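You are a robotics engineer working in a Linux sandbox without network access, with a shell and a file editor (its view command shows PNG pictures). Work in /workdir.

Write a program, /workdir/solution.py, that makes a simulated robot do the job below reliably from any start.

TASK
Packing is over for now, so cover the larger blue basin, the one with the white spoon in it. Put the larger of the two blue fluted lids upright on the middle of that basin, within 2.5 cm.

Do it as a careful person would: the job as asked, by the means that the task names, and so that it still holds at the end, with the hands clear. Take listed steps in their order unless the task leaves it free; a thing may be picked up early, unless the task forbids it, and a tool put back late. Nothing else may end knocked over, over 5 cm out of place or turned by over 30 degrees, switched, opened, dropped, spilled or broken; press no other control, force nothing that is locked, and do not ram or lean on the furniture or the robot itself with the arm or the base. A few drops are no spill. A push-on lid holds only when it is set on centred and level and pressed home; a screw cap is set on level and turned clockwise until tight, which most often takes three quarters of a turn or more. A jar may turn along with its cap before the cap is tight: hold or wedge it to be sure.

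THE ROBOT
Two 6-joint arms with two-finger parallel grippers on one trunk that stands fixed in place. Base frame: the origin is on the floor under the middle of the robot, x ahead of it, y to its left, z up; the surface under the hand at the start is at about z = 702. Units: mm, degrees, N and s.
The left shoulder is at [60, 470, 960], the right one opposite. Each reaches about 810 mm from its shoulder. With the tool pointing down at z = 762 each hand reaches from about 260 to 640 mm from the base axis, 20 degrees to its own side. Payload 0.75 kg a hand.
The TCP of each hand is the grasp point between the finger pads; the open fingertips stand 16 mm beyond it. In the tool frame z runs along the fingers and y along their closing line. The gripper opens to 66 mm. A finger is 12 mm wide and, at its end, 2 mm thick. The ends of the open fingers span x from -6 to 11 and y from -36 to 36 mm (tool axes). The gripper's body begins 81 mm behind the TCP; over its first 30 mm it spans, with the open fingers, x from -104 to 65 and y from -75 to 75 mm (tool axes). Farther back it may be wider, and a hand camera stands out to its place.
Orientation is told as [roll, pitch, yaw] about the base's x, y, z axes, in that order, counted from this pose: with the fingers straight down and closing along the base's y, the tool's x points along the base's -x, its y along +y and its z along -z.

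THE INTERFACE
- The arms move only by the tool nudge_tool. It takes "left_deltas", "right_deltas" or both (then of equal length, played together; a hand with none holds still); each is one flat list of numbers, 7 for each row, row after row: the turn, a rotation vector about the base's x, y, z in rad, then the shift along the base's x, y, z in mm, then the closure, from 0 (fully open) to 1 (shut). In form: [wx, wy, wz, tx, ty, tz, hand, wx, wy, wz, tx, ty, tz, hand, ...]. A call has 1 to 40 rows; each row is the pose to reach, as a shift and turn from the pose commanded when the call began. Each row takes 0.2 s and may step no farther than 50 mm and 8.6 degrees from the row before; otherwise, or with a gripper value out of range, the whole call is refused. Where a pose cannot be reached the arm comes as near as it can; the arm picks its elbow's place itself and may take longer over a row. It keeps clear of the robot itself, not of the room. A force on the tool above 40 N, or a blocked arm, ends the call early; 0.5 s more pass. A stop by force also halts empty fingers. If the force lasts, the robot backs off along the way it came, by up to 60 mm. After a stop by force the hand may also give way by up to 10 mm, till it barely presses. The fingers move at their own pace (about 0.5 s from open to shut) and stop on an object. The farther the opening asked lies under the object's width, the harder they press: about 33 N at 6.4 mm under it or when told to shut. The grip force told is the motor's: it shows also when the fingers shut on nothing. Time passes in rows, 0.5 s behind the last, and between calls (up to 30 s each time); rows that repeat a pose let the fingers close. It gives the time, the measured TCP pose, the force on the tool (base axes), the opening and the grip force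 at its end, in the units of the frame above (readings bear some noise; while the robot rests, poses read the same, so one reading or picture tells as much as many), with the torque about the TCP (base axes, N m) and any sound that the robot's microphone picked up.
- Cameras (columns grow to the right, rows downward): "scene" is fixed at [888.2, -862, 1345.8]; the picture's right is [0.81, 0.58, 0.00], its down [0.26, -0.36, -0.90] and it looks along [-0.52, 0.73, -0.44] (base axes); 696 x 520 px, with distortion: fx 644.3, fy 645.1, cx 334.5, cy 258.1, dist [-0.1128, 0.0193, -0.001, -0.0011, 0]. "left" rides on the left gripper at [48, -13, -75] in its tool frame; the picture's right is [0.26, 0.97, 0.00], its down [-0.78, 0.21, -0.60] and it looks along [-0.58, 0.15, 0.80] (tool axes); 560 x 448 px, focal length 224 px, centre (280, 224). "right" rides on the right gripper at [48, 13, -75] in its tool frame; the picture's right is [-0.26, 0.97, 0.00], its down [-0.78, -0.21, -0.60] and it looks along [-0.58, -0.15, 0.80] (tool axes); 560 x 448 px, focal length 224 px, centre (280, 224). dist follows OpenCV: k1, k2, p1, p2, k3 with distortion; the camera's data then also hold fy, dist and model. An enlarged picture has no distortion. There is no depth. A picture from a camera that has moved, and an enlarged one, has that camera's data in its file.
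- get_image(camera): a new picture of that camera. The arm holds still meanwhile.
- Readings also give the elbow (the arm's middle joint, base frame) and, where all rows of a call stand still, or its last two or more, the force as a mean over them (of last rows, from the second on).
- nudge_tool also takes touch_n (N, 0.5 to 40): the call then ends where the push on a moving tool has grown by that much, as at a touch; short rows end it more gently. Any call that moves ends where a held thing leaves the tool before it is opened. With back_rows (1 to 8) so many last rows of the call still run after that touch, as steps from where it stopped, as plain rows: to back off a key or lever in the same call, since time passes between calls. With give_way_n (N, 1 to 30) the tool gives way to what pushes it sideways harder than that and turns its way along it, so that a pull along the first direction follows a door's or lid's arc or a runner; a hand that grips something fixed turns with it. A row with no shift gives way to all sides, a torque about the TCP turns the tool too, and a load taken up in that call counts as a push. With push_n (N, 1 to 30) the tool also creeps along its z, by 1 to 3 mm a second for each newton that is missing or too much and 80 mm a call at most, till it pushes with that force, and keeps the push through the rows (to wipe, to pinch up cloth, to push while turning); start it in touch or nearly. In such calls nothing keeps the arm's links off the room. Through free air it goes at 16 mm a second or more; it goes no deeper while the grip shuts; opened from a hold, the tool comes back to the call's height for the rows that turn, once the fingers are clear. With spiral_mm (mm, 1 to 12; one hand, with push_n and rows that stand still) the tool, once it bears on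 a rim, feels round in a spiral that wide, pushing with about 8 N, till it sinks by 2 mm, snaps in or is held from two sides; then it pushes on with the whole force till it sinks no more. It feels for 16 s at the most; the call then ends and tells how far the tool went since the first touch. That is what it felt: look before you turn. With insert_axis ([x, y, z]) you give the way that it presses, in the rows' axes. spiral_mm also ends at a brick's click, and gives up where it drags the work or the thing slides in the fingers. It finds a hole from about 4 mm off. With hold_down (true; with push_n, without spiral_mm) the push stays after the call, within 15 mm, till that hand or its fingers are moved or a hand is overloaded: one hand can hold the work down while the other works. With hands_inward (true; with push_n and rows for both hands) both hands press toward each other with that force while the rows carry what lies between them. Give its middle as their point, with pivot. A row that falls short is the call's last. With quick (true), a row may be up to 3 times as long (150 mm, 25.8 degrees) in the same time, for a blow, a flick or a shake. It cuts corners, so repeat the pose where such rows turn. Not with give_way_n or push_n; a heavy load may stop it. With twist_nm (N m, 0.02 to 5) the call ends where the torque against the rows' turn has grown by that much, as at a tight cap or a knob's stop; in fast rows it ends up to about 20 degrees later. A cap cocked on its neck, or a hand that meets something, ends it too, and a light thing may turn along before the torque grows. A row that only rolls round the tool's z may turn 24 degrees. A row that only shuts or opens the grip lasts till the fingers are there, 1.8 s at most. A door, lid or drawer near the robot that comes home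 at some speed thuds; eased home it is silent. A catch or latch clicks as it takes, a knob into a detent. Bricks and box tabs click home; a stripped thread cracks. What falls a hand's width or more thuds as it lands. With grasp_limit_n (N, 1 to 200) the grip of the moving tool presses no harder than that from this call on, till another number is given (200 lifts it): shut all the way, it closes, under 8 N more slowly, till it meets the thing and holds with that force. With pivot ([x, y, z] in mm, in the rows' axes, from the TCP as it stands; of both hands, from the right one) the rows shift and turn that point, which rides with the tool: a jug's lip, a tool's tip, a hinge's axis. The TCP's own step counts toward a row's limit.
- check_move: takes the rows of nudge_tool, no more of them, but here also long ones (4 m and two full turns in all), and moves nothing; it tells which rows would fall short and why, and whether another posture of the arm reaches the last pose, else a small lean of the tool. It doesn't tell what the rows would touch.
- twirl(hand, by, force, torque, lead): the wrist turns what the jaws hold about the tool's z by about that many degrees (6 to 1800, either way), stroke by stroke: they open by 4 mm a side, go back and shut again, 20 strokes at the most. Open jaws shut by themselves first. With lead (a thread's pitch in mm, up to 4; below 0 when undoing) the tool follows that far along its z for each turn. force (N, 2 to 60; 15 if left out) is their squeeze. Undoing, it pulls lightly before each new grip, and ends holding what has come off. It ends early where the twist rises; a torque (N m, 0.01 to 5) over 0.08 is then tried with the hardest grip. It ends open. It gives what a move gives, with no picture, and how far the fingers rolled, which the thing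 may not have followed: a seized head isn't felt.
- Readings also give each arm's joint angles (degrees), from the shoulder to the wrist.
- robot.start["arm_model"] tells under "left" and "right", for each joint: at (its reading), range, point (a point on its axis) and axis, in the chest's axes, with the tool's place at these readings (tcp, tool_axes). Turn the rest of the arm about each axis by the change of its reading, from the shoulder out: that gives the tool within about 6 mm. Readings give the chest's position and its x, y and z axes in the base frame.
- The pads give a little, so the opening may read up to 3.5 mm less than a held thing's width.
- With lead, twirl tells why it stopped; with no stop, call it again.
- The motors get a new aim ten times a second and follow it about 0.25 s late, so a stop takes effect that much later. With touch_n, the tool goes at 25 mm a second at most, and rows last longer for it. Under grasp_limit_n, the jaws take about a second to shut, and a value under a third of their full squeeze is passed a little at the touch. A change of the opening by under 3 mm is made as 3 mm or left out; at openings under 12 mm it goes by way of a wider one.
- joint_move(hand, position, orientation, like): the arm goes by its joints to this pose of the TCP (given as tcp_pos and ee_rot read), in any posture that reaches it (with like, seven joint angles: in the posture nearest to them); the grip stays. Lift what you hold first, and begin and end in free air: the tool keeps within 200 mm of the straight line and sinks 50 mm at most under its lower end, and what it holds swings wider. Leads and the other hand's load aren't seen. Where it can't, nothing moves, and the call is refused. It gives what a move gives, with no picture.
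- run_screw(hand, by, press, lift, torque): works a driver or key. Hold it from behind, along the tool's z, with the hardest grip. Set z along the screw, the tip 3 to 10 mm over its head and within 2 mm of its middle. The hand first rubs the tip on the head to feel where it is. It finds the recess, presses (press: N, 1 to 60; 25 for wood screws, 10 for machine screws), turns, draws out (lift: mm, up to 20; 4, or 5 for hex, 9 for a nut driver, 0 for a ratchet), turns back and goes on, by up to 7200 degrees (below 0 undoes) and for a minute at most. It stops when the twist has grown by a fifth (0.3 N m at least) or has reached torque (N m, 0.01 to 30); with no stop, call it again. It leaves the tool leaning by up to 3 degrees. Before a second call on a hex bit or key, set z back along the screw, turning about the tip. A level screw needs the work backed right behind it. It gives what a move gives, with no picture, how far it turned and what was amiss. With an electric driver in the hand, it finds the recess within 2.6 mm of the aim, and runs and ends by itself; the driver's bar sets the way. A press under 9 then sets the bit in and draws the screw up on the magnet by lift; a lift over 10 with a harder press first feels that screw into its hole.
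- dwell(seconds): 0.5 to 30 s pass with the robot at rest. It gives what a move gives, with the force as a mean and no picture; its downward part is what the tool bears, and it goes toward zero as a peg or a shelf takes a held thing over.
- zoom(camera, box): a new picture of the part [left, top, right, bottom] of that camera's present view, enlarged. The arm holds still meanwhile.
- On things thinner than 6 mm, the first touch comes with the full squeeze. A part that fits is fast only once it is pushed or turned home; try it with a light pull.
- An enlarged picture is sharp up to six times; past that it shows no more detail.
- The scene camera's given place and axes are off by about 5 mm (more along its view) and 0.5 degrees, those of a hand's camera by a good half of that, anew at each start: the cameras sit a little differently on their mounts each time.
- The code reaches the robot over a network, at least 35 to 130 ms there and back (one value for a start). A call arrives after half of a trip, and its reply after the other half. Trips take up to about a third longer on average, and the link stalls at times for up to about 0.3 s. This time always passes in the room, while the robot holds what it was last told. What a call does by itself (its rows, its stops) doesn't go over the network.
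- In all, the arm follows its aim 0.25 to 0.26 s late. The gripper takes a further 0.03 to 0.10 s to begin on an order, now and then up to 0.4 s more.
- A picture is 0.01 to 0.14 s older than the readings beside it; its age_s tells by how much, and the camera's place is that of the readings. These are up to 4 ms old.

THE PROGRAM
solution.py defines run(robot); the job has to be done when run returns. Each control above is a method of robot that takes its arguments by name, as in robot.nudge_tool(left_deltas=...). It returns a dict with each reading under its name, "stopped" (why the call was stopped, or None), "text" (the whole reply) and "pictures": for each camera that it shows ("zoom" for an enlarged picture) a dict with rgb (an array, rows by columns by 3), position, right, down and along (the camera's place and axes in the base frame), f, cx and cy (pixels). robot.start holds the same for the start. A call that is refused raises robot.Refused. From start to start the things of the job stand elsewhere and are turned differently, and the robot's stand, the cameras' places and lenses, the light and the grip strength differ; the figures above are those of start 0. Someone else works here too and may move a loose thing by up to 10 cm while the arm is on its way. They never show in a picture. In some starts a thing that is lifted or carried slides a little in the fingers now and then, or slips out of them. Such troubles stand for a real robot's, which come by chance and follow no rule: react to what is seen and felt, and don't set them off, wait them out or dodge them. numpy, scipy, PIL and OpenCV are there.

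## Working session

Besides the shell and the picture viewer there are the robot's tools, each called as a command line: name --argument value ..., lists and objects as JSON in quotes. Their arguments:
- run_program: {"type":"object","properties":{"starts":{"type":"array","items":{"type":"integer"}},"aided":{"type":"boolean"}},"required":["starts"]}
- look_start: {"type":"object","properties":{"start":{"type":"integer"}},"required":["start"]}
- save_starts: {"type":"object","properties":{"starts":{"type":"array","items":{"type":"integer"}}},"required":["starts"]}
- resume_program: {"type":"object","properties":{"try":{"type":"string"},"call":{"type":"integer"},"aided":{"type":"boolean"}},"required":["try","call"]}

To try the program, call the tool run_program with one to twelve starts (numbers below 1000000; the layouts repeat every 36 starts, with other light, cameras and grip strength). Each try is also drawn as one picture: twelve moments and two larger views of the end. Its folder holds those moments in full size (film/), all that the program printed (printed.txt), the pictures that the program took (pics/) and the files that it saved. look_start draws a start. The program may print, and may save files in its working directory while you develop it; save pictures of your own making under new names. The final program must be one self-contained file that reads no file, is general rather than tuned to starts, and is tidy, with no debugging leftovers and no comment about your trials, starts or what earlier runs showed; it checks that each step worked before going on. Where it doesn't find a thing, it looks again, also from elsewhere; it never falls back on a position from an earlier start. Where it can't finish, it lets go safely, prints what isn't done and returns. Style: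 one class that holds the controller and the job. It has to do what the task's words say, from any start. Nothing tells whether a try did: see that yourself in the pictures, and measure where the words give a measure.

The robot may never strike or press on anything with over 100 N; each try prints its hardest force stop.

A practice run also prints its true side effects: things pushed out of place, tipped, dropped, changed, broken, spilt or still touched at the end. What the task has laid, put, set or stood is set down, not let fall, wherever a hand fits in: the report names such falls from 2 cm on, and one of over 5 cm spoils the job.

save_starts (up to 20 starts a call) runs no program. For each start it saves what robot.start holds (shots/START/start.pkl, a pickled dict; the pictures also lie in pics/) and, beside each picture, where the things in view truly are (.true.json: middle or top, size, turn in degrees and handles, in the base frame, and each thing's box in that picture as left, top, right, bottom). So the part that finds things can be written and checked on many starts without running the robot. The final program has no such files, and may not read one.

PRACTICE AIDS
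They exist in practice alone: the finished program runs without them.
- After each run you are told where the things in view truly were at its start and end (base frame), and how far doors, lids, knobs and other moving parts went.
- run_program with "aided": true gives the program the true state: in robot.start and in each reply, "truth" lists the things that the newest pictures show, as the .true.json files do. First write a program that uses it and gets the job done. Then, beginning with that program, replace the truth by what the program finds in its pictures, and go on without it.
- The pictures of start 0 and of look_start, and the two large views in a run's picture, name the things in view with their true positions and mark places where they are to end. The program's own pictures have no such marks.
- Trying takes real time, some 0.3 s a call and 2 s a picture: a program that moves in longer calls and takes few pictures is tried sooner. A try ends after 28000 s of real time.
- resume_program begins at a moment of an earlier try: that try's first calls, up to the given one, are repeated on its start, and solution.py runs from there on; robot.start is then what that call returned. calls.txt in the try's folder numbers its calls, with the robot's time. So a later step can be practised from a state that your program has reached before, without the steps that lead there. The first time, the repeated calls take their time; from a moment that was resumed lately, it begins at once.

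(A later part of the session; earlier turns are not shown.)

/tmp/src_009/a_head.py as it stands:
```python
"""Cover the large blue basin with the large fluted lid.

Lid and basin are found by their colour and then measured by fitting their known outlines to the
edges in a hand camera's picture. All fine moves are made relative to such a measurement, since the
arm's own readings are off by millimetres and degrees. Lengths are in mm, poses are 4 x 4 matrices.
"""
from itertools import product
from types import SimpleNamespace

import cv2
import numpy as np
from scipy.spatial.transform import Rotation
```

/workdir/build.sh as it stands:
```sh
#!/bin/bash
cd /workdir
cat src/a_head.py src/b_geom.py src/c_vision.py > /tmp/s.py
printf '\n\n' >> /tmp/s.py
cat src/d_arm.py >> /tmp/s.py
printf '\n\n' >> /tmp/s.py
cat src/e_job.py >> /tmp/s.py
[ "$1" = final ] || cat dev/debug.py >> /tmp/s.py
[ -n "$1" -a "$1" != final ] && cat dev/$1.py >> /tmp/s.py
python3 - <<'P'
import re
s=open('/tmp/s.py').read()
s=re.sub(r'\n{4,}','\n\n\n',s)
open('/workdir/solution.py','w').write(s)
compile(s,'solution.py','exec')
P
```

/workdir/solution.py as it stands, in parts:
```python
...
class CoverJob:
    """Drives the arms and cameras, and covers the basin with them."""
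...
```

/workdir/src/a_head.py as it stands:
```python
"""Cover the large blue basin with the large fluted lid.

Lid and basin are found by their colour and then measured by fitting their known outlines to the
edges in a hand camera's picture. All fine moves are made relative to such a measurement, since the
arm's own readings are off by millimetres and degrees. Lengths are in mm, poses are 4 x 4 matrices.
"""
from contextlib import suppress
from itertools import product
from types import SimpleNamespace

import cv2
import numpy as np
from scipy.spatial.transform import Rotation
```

run_program --starts '[72006,108008,144010,180015,216016,252017,288022,324023,360024,396029,432030,468031]'

```text
start 72006: the program ran to its end; ended at 147 s after 80 calls; force stops 0; side effects: none; picture: runs/017_start72006/film.png
truly, at the start (base frame, mm): large fluted lid middle [368.0, 19.0, 726.0], turned -90.0 degrees; large serving basin middle [390.0, -201.0, 743.0], turned -90.0 degrees; serving spoon middle [363.0, -210.0, 747.0], turned 39.0 degrees; icing crumb middle [342.0, -151.0, 708.0], turned -93.0 degrees; icing crumb middle [326.0, -151.0, 708.0], turned -92.0 degrees; ring biscuit middle [467.0, -168.0, 712.0], turned -92.0 degrees; icing crumb middle [335.0, -196.0, 707.0], turned -92.0 degrees; taped biscuit carton middle [706.0, -39.0, 822.0], turned -88.0 degrees; broken biscuit middle [338.0, -169.0, 709.0], turned -92.0 degrees; icing crumb middle [321.0, -162.0, 707.0], turned -92.0 degrees; ring biscuit middle [466.0, -207.0, 711.0], turned -92.0 degrees; icing crumb middle [320.0, -172.0, 707.0], turned -92.0 degrees; crumpled film bag middle [633.0, 267.0, 710.0], its own corners [[592.0, 213.0, 710.0], [661.0, 206.0, 711.0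], [673.0, 316.0, 709.0], [603.0, 323.0, 709.0]], 100% lying open
truly, at the end (base frame, mm): large fluted lid middle [385.0, -199.0, 807.0], turned -90.0 degrees; large serving basin middle [390.0, -201.0, 743.0], turned -90.0 degrees; serving spoon middle [364.0, -209.0, 747.0], turned 39.0 degrees; taped biscuit carton middle [706.0, -39.0, 822.0], turned -88.0 degrees; four-ring packet middle [553.0, 627.0, 714.0], turned -97.0 degrees
Starting afresh, since the lid is no longer where it was.
Done: the large lid lies on the middle of the large basin.

start 108008: the program ran to its end; ended at 102 s after 59 calls; force stops 0; side effects: none; picture: runs/017_start108008/film.png
truly, at the start (base frame, mm): large fluted lid middle [344.0, 390.0, 726.0], turned -90.0 degrees; large serving basin middle [390.0, 54.0, 743.0], turned -90.0 degrees; icing crumb middle [320.0, 83.0, 707.0], turned -92.0 degrees; serving spoon middle [363.0, 45.0, 747.0], turned 39.0 degrees; icing crumb middle [335.0, 59.0, 707.0], turned -92.0 degrees; broken biscuit middle [338.0, 86.0, 709.0], turned -92.0 degrees; icing crumb middle [326.0, 104.0, 708.0], turned -92.0 degrees; icing crumb middle [342.0, 104.0, 708.0], turned -93.0 degrees; ring biscuit middle [466.0, 48.0, 711.0], turned -92.0 degrees; ring biscuit middle [467.0, 87.0, 712.0], turned -92.0 degrees; four-ring packet middle [553.0, 627.0, 714.0], turned -97.0 degrees; crumpled film bag middle [633.0, 267.0, 710.0], its own corners [[592.0, 213.0, 710.0], [661.0, 206.0, 711.0], [673.0, 316.0, 709.0], [603.0, 323.0, 709.0]], 100% lying open; full carrier bag middle [497.0, 725.0, 731.0], turned -102.0 degrees
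truly, at the end (base frame, mm): large fluted lid middle [390.0, 54.0, 809.0], turned -96.0 degrees; large serving basin middle [390.0, 54.0, 743.0], turned -90.0 degrees; serving spoon middle [363.0, 45.0, 747.0], turned 39.0 degrees; taped biscuit carton middle [706.0, -39.0, 822.0], turned -88.0 degrees; crumpled film bag middle [633.0, 267.0, 710.0], its own corners [[592.0, 213.0, 710.0], [661.0, 206.0, 711.0], [673.0, 316.0, 709.0], [603.0, 323.0, 709.0]], 100% lying open
Done: the large lid lies on the middle of the large basin.

start 144010: the program ran to its end; ended at 320 s after 189 calls; force stops 2, the hardest at 40 N; side effects: none; picture: runs/017_start144010/film.png
truly, at the start (base frame, mm): large fluted lid middle [320.0, 140.0, 726.0], turned -90.0 degrees; large serving basin middle [390.0, -142.0, 743.0], turned -90.0 degrees; serving spoon middle [363.0, -151.0, 747.0], turned 39.0 degrees; ring biscuit middle [466.0, -148.0, 711.0], turned -92.0 degrees; icing crumb middle [335.0, -137.0, 707.0], turned -92.0 degrees; broken biscuit middle [338.0, -110.0, 709.0], turned -92.0 degrees; ring biscuit middle [467.0, -109.0, 712.0], turned -92.0 degrees; icing crumb middle [342.0, -92.0, 708.0], turned -93.0 degrees; icing crumb middle [320.0, -113.0, 707.0], turned -92.0 degrees; icing crumb middle [326.0, -92.0, 708.0], turned -92.0 degrees; icing crumb middle [321.0, -103.0, 707.0], turned -92.0 degrees; taped biscuit carton middle [706.0, 11.0, 822.0], turned -88.0 degrees
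truly, at the end (base frame, mm): large fluted lid middle [387.0, -140.0, 807.0], turned -89.0 degrees; large serving basin middle [390.0, -142.0, 743.0], turned -90.0 degrees; serving spoon middle [364.0, -150.0, 747.0], turned 39.0 degrees; ring biscuit middle [467.0, -108.0, 712.0], turned -92.0 degrees; taped biscuit carton middle [706.0, 11.0, 822.0], turned -88.0 degrees
Starting afresh, since the right arm was stopped: stopped in row 4 (right hand): the force on the tool passed its limit at 40 N (the readings are from after the stop); the commanded pose is now the measured one.
Starting afresh, since the left arm was stopped: stopped in row 6 (left hand): the held thing left the tool; the commanded pose is now the measured one.
Done: the large lid lies on the middle of the large basin.

start 180015: the program ran to its end; ended at 147 s after 80 calls; force stops 0; side effects: none; picture: runs/017_start180015/film.png
truly, at the start (base frame, mm): large fluted lid middle [337.0, -17.0, 726.0], turned -90.0 degrees; large serving basin middle [390.0, -251.0, 743.0], turned -90.0 degrees; taped biscuit carton middle [706.0, -89.0, 822.0], turned -88.0 degrees; serving spoon middle [363.0, -260.0, 747.0], turned 39.0 degrees; ring biscuit middle [466.0, -257.0, 711.0], turned -92.0 degrees; ring biscuit middle [467.0, -218.0, 712.0], turned -92.0 degrees; crumpled film bag middle [633.0, 217.0, 710.0], its own corners [[592.0, 163.0, 710.0], [661.0, 156.0, 711.0], [673.0, 266.0, 709.0], [603.0, 273.0, 709.0]], 100% lying open
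truly, at the end (base frame, mm): large fluted lid middle [389.0, -252.0, 806.0], turned -91.0 degrees; large serving basin middle [390.0, -251.0, 743.0], turned -90.0 degrees; serving spoon middle [369.0, -259.0, 746.0], turned 42.0 degrees; taped biscuit carton middle [706.0, -89.0, 822.0], turned -88.0 degrees; four-ring packet middle [553.0, 577.0, 714.0], turned -97.0 degrees; full carrier bag middle [497.0, 675.0, 731.0], turned -102.0 degrees
Starting afresh, since the lid is no longer where it was.
Done: the large lid lies on the middle of the large basin.

start 216016: the program ran to its end; ended at 161 s after 84 calls; force stops 0; side effects: none; picture: runs/017_start216016/film.png
truly, at the start (base frame, mm): large fluted lid middle [434.0, 368.0, 726.0], turned -90.0 degrees; large serving basin middle [440.0, -5.0, 743.0], turned -90.0 degrees; icing crumb middle [385.0, 0.0, 707.0], turned -92.0 degrees; broken biscuit middle [388.0, 27.0, 709.0], turned -92.0 degrees; icing crumb middle [376.0, 45.0, 708.0], turned -92.0 degrees; serving spoon middle [413.0, -14.0, 747.0], turned 39.0 degrees; icing crumb middle [392.0, 45.0, 708.0], turned -93.0 degrees; ring biscuit middle [516.0, -11.0, 711.0], turned -92.0 degrees; ring biscuit middle [517.0, 28.0, 712.0], turned -92.0 degrees; crumpled film bag middle [683.0, 267.0, 710.0], its own corners [[642.0, 213.0, 710.0], [711.0, 206.0, 711.0], [723.0, 316.0, 709.0], [653.0, 323.0, 709.0]], 100% lying open; four-ring packet middle [603.0, 627.0, 714.0], turned -97.0 degrees
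truly, at the end (base frame, mm): large fluted lid middle [443.0, -5.0, 806.0], turned -89.0 degrees; large serving basin middle [441.0, -6.0, 743.0], turned -90.0 degrees; taped biscuit carton middle [756.0, -39.0, 822.0], turned -88.0 degrees
Starting afresh, since the lid is no longer where it was.
Done: the large lid lies on the middle of the large basin.

start 252017: the program ran to its end; ended at 139 s after 78 calls; force stops 0; side effects: none; picture: runs/017_start252017/film.png
truly, at the start (base frame, mm): large fluted lid middle [364.0, 285.0, 726.0], turned -90.0 degrees; large serving basin middle [390.0, 19.0, 743.0], turned -90.0 degrees; serving spoon middle [363.0, 10.0, 747.0], turned 39.0 degrees; icing crumb middle [335.0, 24.0, 707.0], turned -92.0 degrees; icing crumb middle [320.0, 48.0, 707.0], turned -92.0 degrees; broken biscuit middle [338.0, 51.0, 709.0], turned -92.0 degrees; icing crumb middle [321.0, 58.0, 707.0], turned -92.0 degrees; icing crumb middle [326.0, 69.0, 708.0], turned -92.0 degrees; icing crumb middle [342.0, 69.0, 708.0], turned -93.0 degrees; ring biscuit middle [466.0, 13.0, 711.0], turned -92.0 degrees; ring biscuit middle [467.0, 52.0, 712.0], turned -92.0 degrees; crumpled film bag middle [633.0, 267.0, 710.0], its own corners [[592.0, 213.0, 710.0], [661.0, 206.0, 711.0], [673.0, 316.0, 709.0], [603.0, 323.0, 709.0]], 100% lying open; taped biscuit carton middle [706.0, -39.0, 822.0], turned -88.0 degrees
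truly, at the end (base frame, mm): large fluted lid middle [389.0, 19.0, 806.0], turned -91.0 degrees; large serving basin middle [390.0, 19.0, 743.0], turned -89.0 degrees; taped biscuit carton middle [706.0, -39.0, 822.0], turned -88.0 degrees; crumpled film bag middle [633.0, 267.0, 710.0], its own corners [[592.0, 213.0, 710.0], [661.0, 206.0, 711.0], [673.0, 316.0, 709.0], [603.0, 323.0, 709.0]], 100% lying open
Starting afresh, since the lid is no longer where it was.
Done: the large lid lies on the middle of the large basin.

start 288022: the program ran to its end; ended at 218 s after 124 calls; force stops 0; side effects: none; picture: runs/017_start288022/film.png
truly, at the start (base frame, mm): large fluted lid middle [308.0, 42.0, 726.0], turned -90.0 degrees; large serving basin middle [340.0, -159.0, 743.0], turned -90.0 degrees; ring biscuit middle [416.0, -165.0, 711.0], turned -92.0 degrees; serving spoon middle [313.0, -168.0, 747.0], turned 39.0 degrees; icing crumb middle [323.0, -203.0, 706.0], turned -92.0 degrees; ring biscuit middle [417.0, -126.0, 712.0], turned -92.0 degrees; broken biscuit middle [288.0, -127.0, 709.0], turned -92.0 degrees; taped biscuit carton middle [656.0, -39.0, 822.0], turned -88.0 degrees; crumpled film bag middle [583.0, 268.0, 710.0], its own corners [[542.0, 213.0, 710.0], [611.0, 206.0, 711.0], [623.0, 316.0, 709.0], [553.0, 323.0, 709.0]], 100% lying open
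truly, at the end (base frame, mm): large fluted lid middle [340.0, -159.0, 807.0], turned -91.0 degrees; large serving basin middle [340.0, -159.0, 743.0], turned -90.0 degrees; serving spoon middle [315.0, -167.0, 747.0], turned 39.0 degrees; taped biscuit carton middle [656.0, -39.0, 822.0], turned -88.0 degrees; four-ring packet middle [503.0, 627.0, 714.0], turned -97.0 degrees; full carrier bag middle [447.0, 725.0, 731.0], turned -102.0 degrees; crumpled film bag middle [583.0, 268.0, 710.0], its own corners [[542.0, 213.0, 710.0], [611.0, 206.0, 711.0], [623.0, 316.0, 709.0], [553.0, 323.0, 709.0]], 100% lying open
Starting afresh, since the lid is no longer where it was.
Done: the large lid lies on the middle of the large basin.

start 324023: the program ran to its end; ended at 154 s after 86 calls; force stops 0; side effects: none; picture: runs/017_start324023/film.png
truly, at the start (base frame, mm): large fluted lid middle [389.0, 73.0, 726.0], turned -90.0 degrees; large serving basin middle [440.0, -179.0, 743.0], turned -90.0 degrees; serving spoon middle [413.0, -188.0, 747.0], turned 39.0 degrees; icing crumb middle [385.0, -174.0, 707.0], turned -92.0 degrees; broken biscuit middle [388.0, -147.0, 709.0], turned -92.0 degrees; icing crumb middle [370.0, -150.0, 707.0], turned -92.0 degrees; icing crumb middle [376.0, -129.0, 708.0], turned -92.0 degrees; icing crumb middle [392.0, -129.0, 708.0], turned -93.0 degrees; ring biscuit middle [516.0, -185.0, 711.0], turned -92.0 degrees; ring biscuit middle [517.0, -146.0, 712.0], turned -92.0 degrees; taped biscuit carton middle [756.0, 11.0, 822.0], turned -88.0 degrees; crumpled film bag middle [683.0, 317.0, 710.0], its own corners [[642.0, 263.0, 710.0], [711.0, 256.0, 711.0], [723.0, 366.0, 709.0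], [653.0, 373.0, 709.0]], 100% lying open
truly, at the end (base frame, mm): large fluted lid middle [433.0, -179.0, 807.0], turned -89.0 degrees; large serving basin middle [439.0, -180.0, 743.0], turned -91.0 degrees; serving spoon middle [414.0, -187.0, 747.0], turned 38.0 degrees; taped biscuit carton middle [756.0, 11.0, 822.0], turned -88.0 degrees
Starting afresh, since the lid is no longer where it was.
Done: the large lid lies on the middle of the large basin.

start 360024: the program ran to its end; ended at 357 s after 199 calls; force stops 0; side effects: none; picture: runs/017_start360024/film.png
truly, at the start (base frame, mm): large fluted lid middle [334.0, 291.0, 726.0], turned -90.0 degrees; large serving basin middle [390.0, -41.0, 743.0], turned -90.0 degrees; serving spoon middle [363.0, -50.0, 747.0], turned 39.0 degrees; icing crumb middle [320.0, -12.0, 707.0], turned -92.0 degrees; icing crumb middle [321.0, -2.0, 707.0], turned -92.0 degrees; broken biscuit middle [338.0, -9.0, 709.0], turned -92.0 degrees; icing crumb middle [326.0, 9.0, 708.0], turned -92.0 degrees; icing crumb middle [335.0, -36.0, 707.0], turned -92.0 degrees; icing crumb middle [342.0, 9.0, 708.0], turned -93.0 degrees; ring biscuit middle [467.0, -8.0, 712.0], turned -92.0 degrees; ring biscuit middle [466.0, -47.0, 711.0], turned -92.0 degrees; crumpled film bag middle [633.0, 317.0, 710.0], its own corners [[592.0, 263.0, 710.0], [661.0, 256.0, 711.0], [673.0, 366.0, 709.0], [603.0, 373.0, 709.0]], 100% lying open; four-ring packet middle [553.0, 677.0, 714.0], turned -97.0 degrees; rubber scrap middle [735.0, 517.0, 709.0], turned -90.0 degrees; taped biscuit carton middle [706.0, 11.0, 822.0], turned -88.0 degrees
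truly, at the end (base frame, mm): large fluted lid middle [395.0, -40.0, 809.0], turned -88.0 degrees; large serving basin middle [390.0, -42.0, 743.0], turned -90.0 degrees; serving spoon middle [369.0, -49.0, 746.0], turned 42.0 degrees; ring biscuit middle [468.0, -8.0, 712.0], turned -91.0 degrees; taped biscuit carton middle [706.0, 11.0, 822.0], turned -88.0 degrees
Starting afresh, since the lid is no longer where it was.
Starting afresh, since the left arm was stopped: stopped in row 16 (left hand): the held thing left the tool; the commanded pose is now the measured one.
Starting afresh, since the left arm was stopped: stopped in row 6 (left hand): the held thing left the tool; the commanded pose is now the measured one.
Done: the large lid lies on the middle of the large basin.

start 396029: the program ran to its end; ended at 159 s after 89 calls; force stops 0; side effects: none; picture: runs/017_start396029/film.png
truly, at the start (base frame, mm): large fluted lid middle [366.0, 276.0, 726.0], turned -90.0 degrees; large serving basin middle [390.0, -59.0, 743.0], turned -90.0 degrees; serving spoon middle [363.0, -68.0, 747.0], turned 39.0 degrees; icing crumb middle [326.0, -9.0, 708.0], turned -92.0 degrees; broken biscuit middle [338.0, -27.0, 709.0], turned -92.0 degrees; icing crumb middle [342.0, -9.0, 708.0], turned -93.0 degrees; icing crumb middle [335.0, -54.0, 707.0], turned -92.0 degrees; ring biscuit middle [467.0, -26.0, 712.0], turned -92.0 degrees; ring biscuit middle [466.0, -65.0, 711.0], turned -92.0 degrees; crumpled film bag middle [633.0, 268.0, 710.0], its own corners [[592.0, 213.0, 710.0], [661.0, 206.0, 711.0], [673.0, 316.0, 709.0], [603.0, 323.0, 709.0]], 100% lying open; taped biscuit carton middle [706.0, -39.0, 822.0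], turned -88.0 degrees
truly, at the end (base frame, mm): large fluted lid middle [386.0, -51.0, 809.0], turned -92.0 degrees; large serving basin middle [390.0, -60.0, 743.0], turned -90.0 degrees; serving spoon middle [364.0, -69.0, 747.0], turned 40.0 degrees; broken biscuit middle [337.0, -28.0, 709.0], turned -91.0 degrees; icing crumb middle [326.0, -11.0, 708.0], turned -92.0 degrees; taped biscuit carton middle [706.0, -39.0, 822.0], turned -88.0 degrees; four-ring packet middle [553.0, 627.0, 714.0], turned -97.0 degrees
Starting afresh, since the lid is no longer where it was.
Done: the large lid lies on the middle of the large basin.

start 432030: the program ran to its end; ended at 149 s after 83 calls; force stops 0; side effects: none; picture: runs/017_start432030/film.png
truly, at the start (base frame, mm): large fluted lid middle [342.0, -77.0, 726.0], turned -90.0 degrees; large serving basin middle [390.0, -290.0, 743.0], turned -90.0 degrees; serving spoon middle [363.0, -299.0, 747.0], turned 39.0 degrees; icing crumb middle [373.0, -334.0, 706.0], turned -92.0 degrees; ring biscuit middle [466.0, -296.0, 711.0], turned -92.0 degrees; icing crumb middle [335.0, -285.0, 707.0], turned -92.0 degrees; ring biscuit middle [467.0, -257.0, 712.0], turned -92.0 degrees; ring biscuit middle [387.0, -784.0, 732.0], turned -72.0 degrees; ring biscuit middle [337.0, -776.0, 727.0], turned -140.0 degrees; taped biscuit carton middle [706.0, -39.0, 822.0], turned -88.0 degrees; ring biscuit middle [364.0, -783.0, 719.0], turned 21.0 degrees; small serving basin middle [370.0, -800.0, 736.0], turned -86.0 degrees; ring biscuit middle [427.0, -795.0, 722.0], turned 45.0 degrees
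truly, at the end (base frame, mm): large fluted lid middle [388.0, -289.0, 806.0], turned -90.0 degrees; large serving basin middle [390.0, -290.0, 743.0], turned -90.0 degrees; serving spoon middle [366.0, -297.0, 747.0], turned 40.0 degrees; four-ring packet middle [553.0, 627.0, 714.0], turned -97.0 degrees; taped biscuit carton middle [706.0, -39.0, 822.0], turned -88.0 degrees
Starting afresh, since the lid is no longer where it was.
Done: the large lid lies on the middle of the large basin.

start 468031: the program ran to its end; ended at 219 s after 119 calls; force stops 0; side effects: none; picture: runs/017_start468031/film.png
truly, at the start (base frame, mm): large fluted lid middle [364.0, -67.0, 726.0], turned -90.0 degrees; large serving basin middle [390.0, -293.0, 743.0], turned -90.0 degrees; serving spoon middle [363.0, -302.0, 747.0], turned 39.0 degrees; icing crumb middle [335.0, -288.0, 707.0], turned -92.0 degrees; ring biscuit middle [466.0, -299.0, 711.0], turned -92.0 degrees; broken biscuit middle [338.0, -261.0, 709.0], turned -92.0 degrees; icing crumb middle [320.0, -264.0, 707.0], turned -92.0 degrees; icing crumb middle [321.0, -254.0, 707.0], turned -92.0 degrees; ring biscuit middle [467.0, -260.0, 712.0], turned -92.0 degrees; icing crumb middle [342.0, -243.0, 708.0], turned -93.0 degrees; icing crumb middle [326.0, -243.0, 708.0], turned -92.0 degrees; ring biscuit middle [337.0, -776.0, 727.0], turned -140.0 degrees; ring biscuit middle [387.0, -784.0, 732.0], turned -72.0 degrees; small serving basin middle [370.0, -800.0, 736.0], turned -86.0 degrees; ring biscuit middle [364.0, -783.0, 719.0], turned 21.0 degrees; ring biscuit middle [413.0, -777.0, 712.0], turned 111.0 degrees
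truly, at the end (base frame, mm): large fluted lid middle [386.0, -294.0, 807.0], turned -90.0 degrees; large serving basin middle [390.0, -293.0, 743.0], turned -90.0 degrees; serving spoon middle [365.0, -301.0, 747.0], turned 39.0 degrees; four-ring packet middle [553.0, 627.0, 714.0], turned -97.0 degrees; taped biscuit carton middle [706.0, -39.0, 822.0], turned -88.0 degrees
Starting afresh, since the lid is no longer where it was.
Starting afresh, since the right arm was stopped: stopped in row 8 (right hand): the held thing left the tool; the commanded pose is now the measured one.
Done: the large lid lies on the middle of the large basin.
```

```bash
cd /workdir/runs/017_start144010 && awk '{printf "%s:%s%s ", $1,$2,substr($4,1,1)} END{print ""}' calls.txt; ls pics/*.png | sed 's/pics\///; s/.png//' | tr '\n' ' '; ls film; cat printed.txt; grep -v nudge_tool calls.txt | grep -v get_image | head
```

```text
1:0.1g 2:0.8g 3:1.3g 4:6.5n 5:11.8n 6:11.8g 7:12.0g 8:12.4g 9:12.8g 10:17.9n 11:22.6n 12:22.7g 13:27.8n 14:31.6n 15:31.7g 16:35.3n 17:35.3g 18:35.6g 19:40.5n 20:40.6g 21:44.1n 22:44.2g 23:46.9n 24:46.9g 25:48.9n 26:49.0g 27:50.5n 28:52.3n 29:53.5n 30:54.7n 31:55.9n 32:57.1n 33:58.3n 34:59.7n 35:61.5n 36:61.6g 37:63.2n 38:64.6n 39:66.0n 40:67.6n 41:67.7g 42:69.5n 43:70.8n 44:72.5n 45:73.9n 46:75.1n 47:76.3n 48:77.5n 49:78.7n 50:79.9n 51:81.3n 52:82.9n 53:85.1n 54:86.7n 55:89.0n 56:95.0n 57:97.2n 58:101.4n 59:101.5g 60:106.5n 61:111.1n 62:111.2g 63:113.3n 64:113.3g 65:117.1n 66:117.2g 67:119.8n 68:119.9g 69:122.0n 70:122.0g 71:124.1n 72:125.3n 73:126.4n 74:127.6n 75:128.8n 76:130.2n 77:132.0n 78:132.1g 79:133.6n 80:133.7g 81:135.8n 82:137.2n 83:138.8n 84:140.9n 85:142.5n 86:145.2n 87:146.8n 88:151.8n 89:156.6n 90:156.7g 91:161.6n 92:166.5n 93:166.6g 94:168.9n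 95:169.0g 96:172.7n 97:172.8g 98:175.5n 99:175.6g 100:177.6n 101:177.7g 102:179.6n 103:180.8n 104:182.0n 105:183.2n 106:184.6n 107:186.4n 108:186.5g 109:188.1n 110:188.1g 111:190.1n 112:190.2g 113:192.9n 114:193.0g 115:194.7n 116:194.8g 117:197.1n 118:198.3n 119:199.5n 120:200.7n 121:201.9n 122:203.1n 123:204.4n 124:206.2n 125:208.4n 126:210.0n 127:212.7n 128:214.8n 129:220.7n 130:225.5n 131:225.6g 132:230.5n 133:236.1n 134:236.2g 135:241.1n 136:245.5n 137:245.6g 138:249.3n 139:249.4g 140:249.7g 141:254.0n 142:254.1g 143:257.4n 144:257.5g 145:260.1n 146:260.2g 147:262.1n 148:263.5n 149:263.6g 150:265.6n 151:266.8n 152:267.9n 153:269.1n 154:270.3n 155:271.5n 156:272.7n 157:274.1n 158:275.9n 159:276.0g 160:277.5n 161:278.9n 162:279.0g 163:282.4n 164:282.5g 165:288.2n 166:289.6n 167:289.7g 168:291.2n 169:291.3g 170:291.5g 171:293.2n 172:293.3g 173:293.5g 174:295.8n 175:297.0n 176:298.2n 177:299.4n 178:300.6n 179:301.8n 180:303.0n 181:304.4n 182:306.0n 183:308.2n 184:309.8n 185:312.2n 186:317.9n 187:319.9n 188:319.9g 189:320.1g 
000_left 000_right 000_scene 001_scene 002_left 003_right 008_right 009_scene 010_left 011_right 015_left 019_right 022_right 023_left 026_right 028_right 031_right 033_right 045_right 051_right 075_right 079_left 081_left 084_left 086_left 088_left 098_left 100_left 112_right 116_left 118_left 121_left 123_left 125_left 133_left 135_left 137_left 140_left 142_left 159_right 163_left 167_right 169_right 170_left 172_right 174_right 177_right 180_right 191_right 194_right 196_right 200_right 202_right 203_left 205_right 206_left 222_right 223_right 00_0s.png
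01_12s.png
02_35s.png
03_52s.png
04_71s.png
05_95s.png
06_117s.png
07_152s.png
08_182s.png
09_215s.png
10_274s.png
11_320s.png
Starting afresh, since the right arm was stopped: stopped in row 4 (right hand): the force on the tool passed its limit at 40 N (the readings are from after the stop); the commanded pose is now the measured one.
Starting afresh, since the left arm was stopped: stopped in row 6 (left hand): the held thing left the tool; the commanded pose is now the measured one.
Done: the large lid lies on the middle of the large basin.
```

View /workdir/runs/017_start144010/film.png

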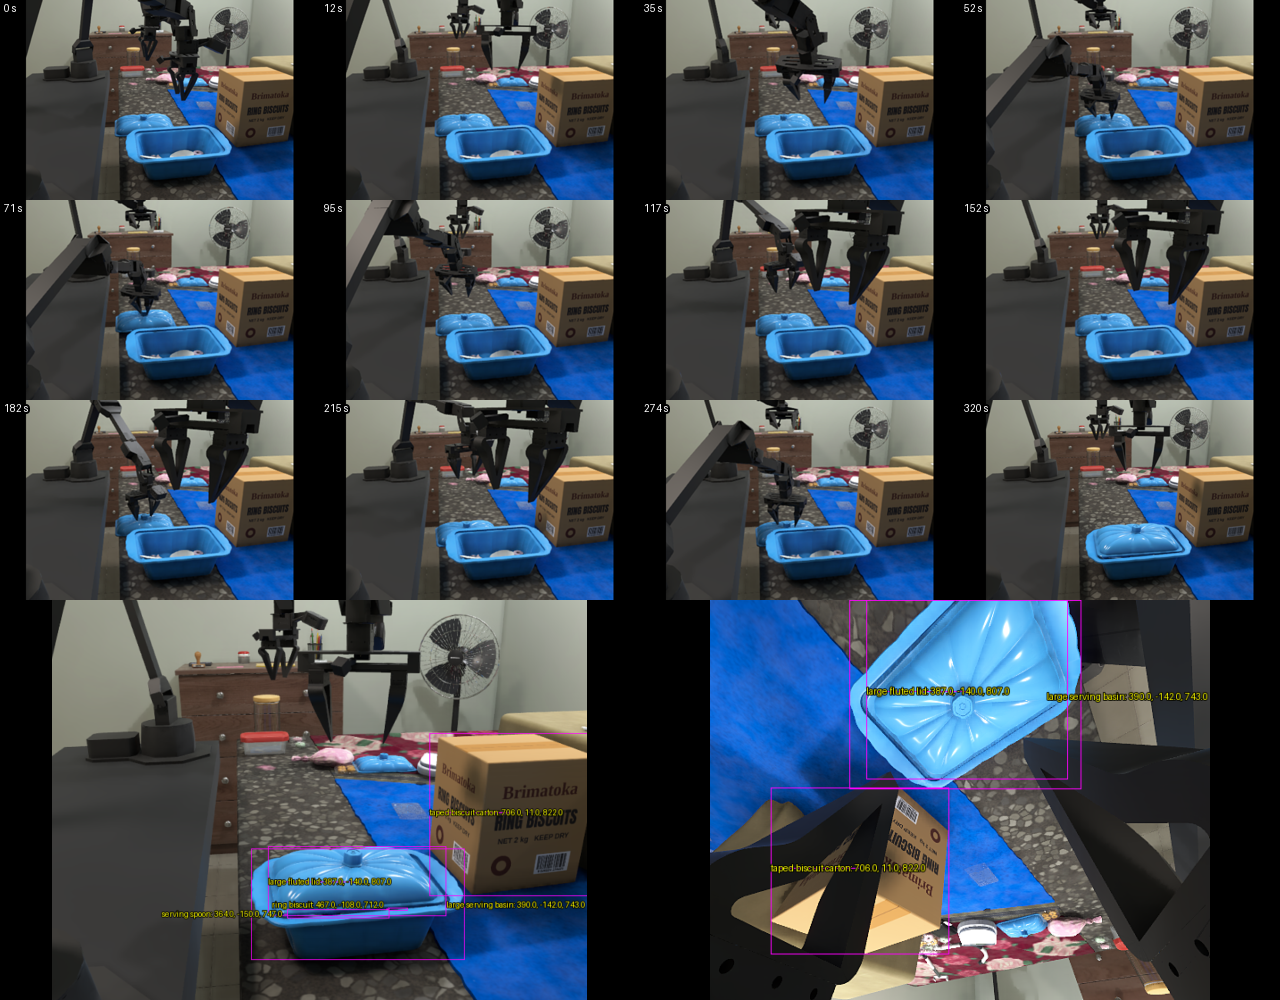

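```bash
cd /workdir && cp solution.py dev/final_v2.py && cp -r src dev/src_v2 && ./build.sh && python3 - <<'P'
s=open('/workdir/solution.py').read()
s+='''
_send1 = CoverJob.send
def _send2(self, hand, steps):
    try: _send1(self, hand, steps)
    finally:
        r = self.reading
        if self.closure[hand] == 1: _F.write(f'        joints {r[hand+"_joint angles"]} F {r[hand+"_wrist_force"]} T {r[hand+"_torque"]} pos {r[hand+"_tcp_pos"]} elbow {r[hand+"_elbow"]}\\n')
CoverJob.send = _send2
'''
open('/workdir/solution.py','w').write(s)
P
```

```text
(no output)
```

run_program --starts '[144010]' --aided true

```text
start 144010: the program ran to its end; ended at 491 s after 281 calls; force stops 5, the hardest at 40 N; side effects: none; picture: runs/018_start144010/film.png
truly, at the start (base frame, mm): large fluted lid middle [320.0, 140.0, 726.0], turned -90.0 degrees; large serving basin middle [390.0, -142.0, 743.0], turned -90.0 degrees; serving spoon middle [363.0, -151.0, 747.0], turned 39.0 degrees; ring biscuit middle [466.0, -148.0, 711.0], turned -92.0 degrees; icing crumb middle [335.0, -137.0, 707.0], turned -92.0 degrees; broken biscuit middle [338.0, -110.0, 709.0], turned -92.0 degrees; ring biscuit middle [467.0, -109.0, 712.0], turned -92.0 degrees; icing crumb middle [342.0, -92.0, 708.0], turned -93.0 degrees; icing crumb middle [320.0, -113.0, 707.0], turned -92.0 degrees; icing crumb middle [326.0, -92.0, 708.0], turned -92.0 degrees; icing crumb middle [321.0, -103.0, 707.0], turned -92.0 degrees; taped biscuit carton middle [706.0, 11.0, 822.0], turned -88.0 degrees
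truly, at the end (base frame, mm): large fluted lid middle [386.0, -139.0, 806.0], turned -89.0 degrees; large serving basin middle [390.0, -141.0, 743.0], turned -90.0 degrees; serving spoon middle [367.0, -146.0, 747.0], turned 40.0 degrees; taped biscuit carton middle [706.0, 11.0, 822.0], turned -88.0 degrees
Starting afresh, since the right arm was stopped: stopped in row 3 (right hand): the force on the tool passed its limit at 40 N (the readings are from after the stop); the commanded pose is now the measured one.
Starting afresh, since the right arm was stopped: stopped in row 3 (right hand): the force on the tool passed its limit at 40 N (the readings are from after the stop); the commanded pose is now the measured one.
Starting afresh, since the right arm was stopped: stopped in row 4 (right hand): the force on the tool passed its limit at 40 N (the readings are from after the stop); the commanded pose is now the measured one.
Starting afresh, since the right arm was stopped: stopped in row 4 (right hand): the force on the tool passed its limit at 40 N (the readings are from after the stop); the commanded pose is now the measured one.
Starting afresh, since the left arm was stopped: stopped in row 6 (left hand): the held thing left the tool; the commanded pose is now the measured one.
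Done: the large lid lies on the middle of the large basin.
```

```bash
cd /workdir && grep -n -E '^(PLAN|PRINT|TRUE)' runs/018_start144010/trace.txt | cut -c1-110; awk '/^> pick/{n++} n==1' runs/018_start144010/trace.txt | grep -v -E '^  fit|^look' | head -48 | cut -c1-230
```

```text
2:TRUE f:[320.0, 140.0, 726.0] y-90.0 t0 s:[390.0, -142.0, 743.0] y-90.0 t0
27:PLAN right yaw 60 lean 21 end [ 384.3 -140.4  788.8] yaw 0.9 tilt [0. 0.]
96:PRINT Starting afresh, since the right arm was stopped: stopped in row 3 (right hand): the force on the too
129:TRUE f:[319.0, 141.0, 726.0] y-91.0 t0 s:[390.0, -142.0, 743.0] y-90.0 t0
145:PLAN right yaw 60 lean 21 end [ 384.  -139.7  789.8] yaw 0.8 tilt [ 0. -0.]
217:PRINT Starting afresh, since the right arm was stopped: stopped in row 3 (right hand): the force on the to
261:TRUE f:[317.0, 143.0, 726.0] y-92.0 t0 s:[390.0, -142.0, 743.0] y-90.0 t0
277:PLAN right yaw 60 lean 21 end [ 383.5 -139.8  789.8] yaw 0.8 tilt [ 0. -0.]
340:PRINT Starting afresh, since the right arm was stopped: stopped in row 4 (right hand): the force on the to
345:PRINT Starting afresh, since the right arm was stopped: stopped in row 4 (right hand): the force on the to
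351:TRUE f:[319.0, 146.0, 726.0] y-92.0 t0 s:[390.0, -142.0, 743.0] y-90.0 t0
367:PLAN left yaw -60 lean 0 end [316.1  65.1 702. ] yaw 0.9 tilt [0. 0.]
413:PRINT Starting afresh, since the left arm was stopped: stopped in row 6 (left hand): the held thing left t
422:TRUE f:[319.0, 148.0, 726.0] y-91.0 t0 s:[390.0, -142.0, 743.0] y-90.0 t0
438:PLAN left yaw -60 lean 0 end [316.6  65.3 702. ] yaw 0.7 tilt [0. 0.]
516:TRUE f:[319.0, 71.0, 726.0] y-87.0 t0 s:[390.0, -142.0, 743.0] y-90.0 t0
532:PLAN right yaw 60 lean 7 end [ 382.9 -139.7  789. ] yaw 0.8 tilt [-0. -0.]
652:TRUE f:[386.0, -139.0, 806.0] y-89.0 t2 s:[390.0, -141.0, 743.0] y-90.0 t0
687:PRINT Done: the large lid lies on the middle of the large basin.
> pick ['right', '']
    glide right to [274.4  61.7 969. ] way [-88.6 234.3  29.7] err [-1.3  1.3 10.4] [ 1.2  0.5 -0.3] F [-7.5, -22.0, -4.9] op 66.0 
> see_lid ['right', '']
< see_lid [312.9 143.9 704.9] yaw 0.5 tilt [-0.  0.] op 66.0 66.0
> close_in ['right', 'lid', '', '', '']
    glide right to [292.1 107.  859.6] way [ 16.4  46.6 -99. ] err [2.  3.8 3.6] [ 0.5 -0.1  0.8] F [-10.0, -23.2, 0.3] op 66.0 
    glide right to [292.1 107.  859.6] way [2.  3.8 3.6] err [ 0.4 -0.7 -0.2] [-0.3 -0.  -0.3] F [-10.3, -25.8, -1.1] op 66.0 
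    glide right to [305.6 125.1 799.1] way [ 13.9  17.4 -60.7] err [0.8 2.2 1. ] [-0.1  0.1 -0.1] F [-11.4, -25.1, 3.9] op 66.0 
    glide right to [312.4 135.5 768.9] way [  7.6  12.6 -29.2] err [0.  0.6 0.8] [-0.  -0.1  0. ] F [-14.0, -31.3, 3.8] op 66.0 
< close_in [316.5 141.1 705.8] yaw 0.3 tilt [-0.  0.] op 66.0 66.0
> feel_down ['right', '', 7]
    glide right to [315.  138.6 760.8] way [ 2.6  3.7 -7.3] err [-0.4  0.1  0.4] [0.1 0.1 0.4] F [-13.9, -32.4, 4.6] op 66.0 
      creep [315.2 138.1 759.3] F [-9.0, -20.2, 5.6]
      creep [315.3 138.5 757.6] F [-9.9, -23.9, 5.7]
      creep [315.5 138.8 757.5] F [-10.2, -24.9, 6.4]
      creep [315.7 139.3 757.6] F [-12.8, -28.4, 9.2]
      creep [316.1 140.1 757.5] F [-9.7, -21.7, 8.5]
    glide right to [316.1 140.1 759. ] way [0.  0.  1.5] err [-0.5 -0.7  0.5] [-0.5  0.2 -0.4] F [8.5, 19.2, -8.0] op 66.0 
< feel_down  op 66.0 66.0
        joints [67.3, 66.0, 0.0, 40.3, -0.4, 51.2, 7.6] F [13.2, 30.4, -1.5] T [-0.31, 0.26, -0.02] pos [316.3, 141.1, 759.0] elbow [175.1, -194.9, 1028.1]
> check_hold ['right']
SLID v15 [ 4.3  3.5 -2.2] 0
< check_hold None op 66.0 25.2
< pick None op 66.0 25.2
        joints [67.6, 63.4, 0.0, 43.2, -0.9, 51.3, 8.2] F [14.8, 32.9, -9.5] T [0.09, 0.05, 0.04] pos [312.5, 137.5, 770.6] elbow [172.1, -197.2, 1041.1]
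    glide right to [312.3 137.3 775.7] way [-4.  -3.8 16.7] err [-0.2 -0.2  5.1] [0.3 0.  0.1] F [14.8, 32.9, -9.5] op 25.2 
> check_hold ['right']
< check_hold None op 66.0 25.2
        joints [67.7, 57.4, 0.0, 31.8, -0.6, 68.0, 7.6] F [-4.2, -10.8, -6.6] T [0.27, -0.16, -0.03] pos [313.2, 142.2, 891.8] elbow [168.1, -207.1, 1071.9]
    glide right to [312.3 137.3 883. ] way [ -0.2  -0.2 112.4] err [-0.9 -4.9 -8.8] [-0.3  0.2 -0.3] F [-4.2, -10.8, -6.6] op 25.2 
        joints [67.7, 56.3, 0.0, 35.5, -0.5, 65.9, 7.8] F [-12.1, -30.8, -3.8] T [0.22, -0.12, 0.02] pos [311.8, 138.2, 882.6] elbow [167.1, -209.1, 1077.0]
    glide right to [312.3 137.3 883. ] way [-0.9 -4.9 -8.8] err [ 0.5 -0.9  0.4] [ 0.2 -0.1 -0.1] F [-12.1, -30.8, -3.8] op 25.2 stopped in row 3 (right hand): the force on the tool passed its limit at 40 N (the readings are from 
PRINT Starting afresh, since the right arm was stopped: stopped in row 3 (right hand): the force on the tool passed its limit at 40 N (the readings are from after the stop); the commanded pose is now the measured one.
        joints [67.7, 56.3, 0.0, 35.2, -0.5, 66.0, 7.8] F [-12.4, -31.1, -3.5] T [0.28, -0.12, -0.02] pos [311.9, 138.9, 883.9] elbow [167.2, -207.9, 1077.0]
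        joints [67.7, 57.5, 0.0, 31.4, -0.5, 69.2, 7.8] F [4.8, 8.3, 5.3] T [-0.31, 0.22, 0.01] pos [312.2, 139.5, 891.7] elbow [168.0, -206.1, 1071.0]
    glide right to [311.9 138.9 898.9] way [ 0.  0. 15.] err [-0.3 -0.6  7.2] [ 0.5 -0.3  0. ] F [4.8, 8.3, 5.3] op 25.2 
        joints [67.7, 57.2, 0.0, 31.6, -0.7, 69.4, 7.8] F [5.4, 13.6, -5.7] T [-0.04, 0.04, 0.05] pos [312.4, 138.1, 892.5] elbow [168.1, -206.9, 1072.1]
    glide right to [311.9 138.9 898.9] way [-0.3 -0.6  7.2] err [-0.5  0.8  6.4] [ 0.8 -0.2  0.1] F [5.4, 13.6, -5.7] op 25.2 
        joints [67.7, 56.8, 0.0, 31.6, -0.7, 69.3, 7.8] F [-1.5, -5.1, -9.6] T [0.17, -0.16, 0.07] pos [312.5, 139.0, 897.8] elbow [168.1, -208.2, 1074.2]
    glide right to [311.9 138.9 898.9] way [-0.5  0.8  6.4] err [-0.6 -0.1  1.1] [0.3 0.1 0.1] F [-1.5, -5.1, -9.6] op 25.2 
> check_hold ['right']
< check_hold None op 66.0 25.2
        joints [67.7, 55.7, 0.0, 34.9, -0.6, 66.6, 7.8] F [-9.8, -25.2, -5.8] T [0.31, -0.08, 0.03] pos [311.8, 139.1, 892.2] elbow [167.1, -209.9, 1080.0]
    glide right to [312.3 137.3 800. ] way [ -0.2  -1.7 -97.8] err [  0.5  -1.8 -92.2] [-0.3  0.1 -0.1] F [-9.8, -25.2, -5.8] op 25.2 stopped in row 4 (right hand): the force on the tool passed its limit at 40 N (the readings are 
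> feel_down ['right', '', 150]
        joints [67.7, 55.7, 0.0, 34.8, -0.6, 66.6, 7.8] F [-9.6, -22.8, -4.5] T [0.31, -0.03, 0.03] pos [312.0, 139.0, 893.0] elbow [167.1, -209.9, 1080.0]
    glide right to [311.8 139.1 892.2] way [0. 0. 0.] err [-0.2  0.1 -0.8] [-0.1  0.1 -0. ] F [-9.6, -22.8, -4.5] op 25.2 
      creep [312.2 139.2 893.2] F [-3.3, -7.2, -0.8]
```

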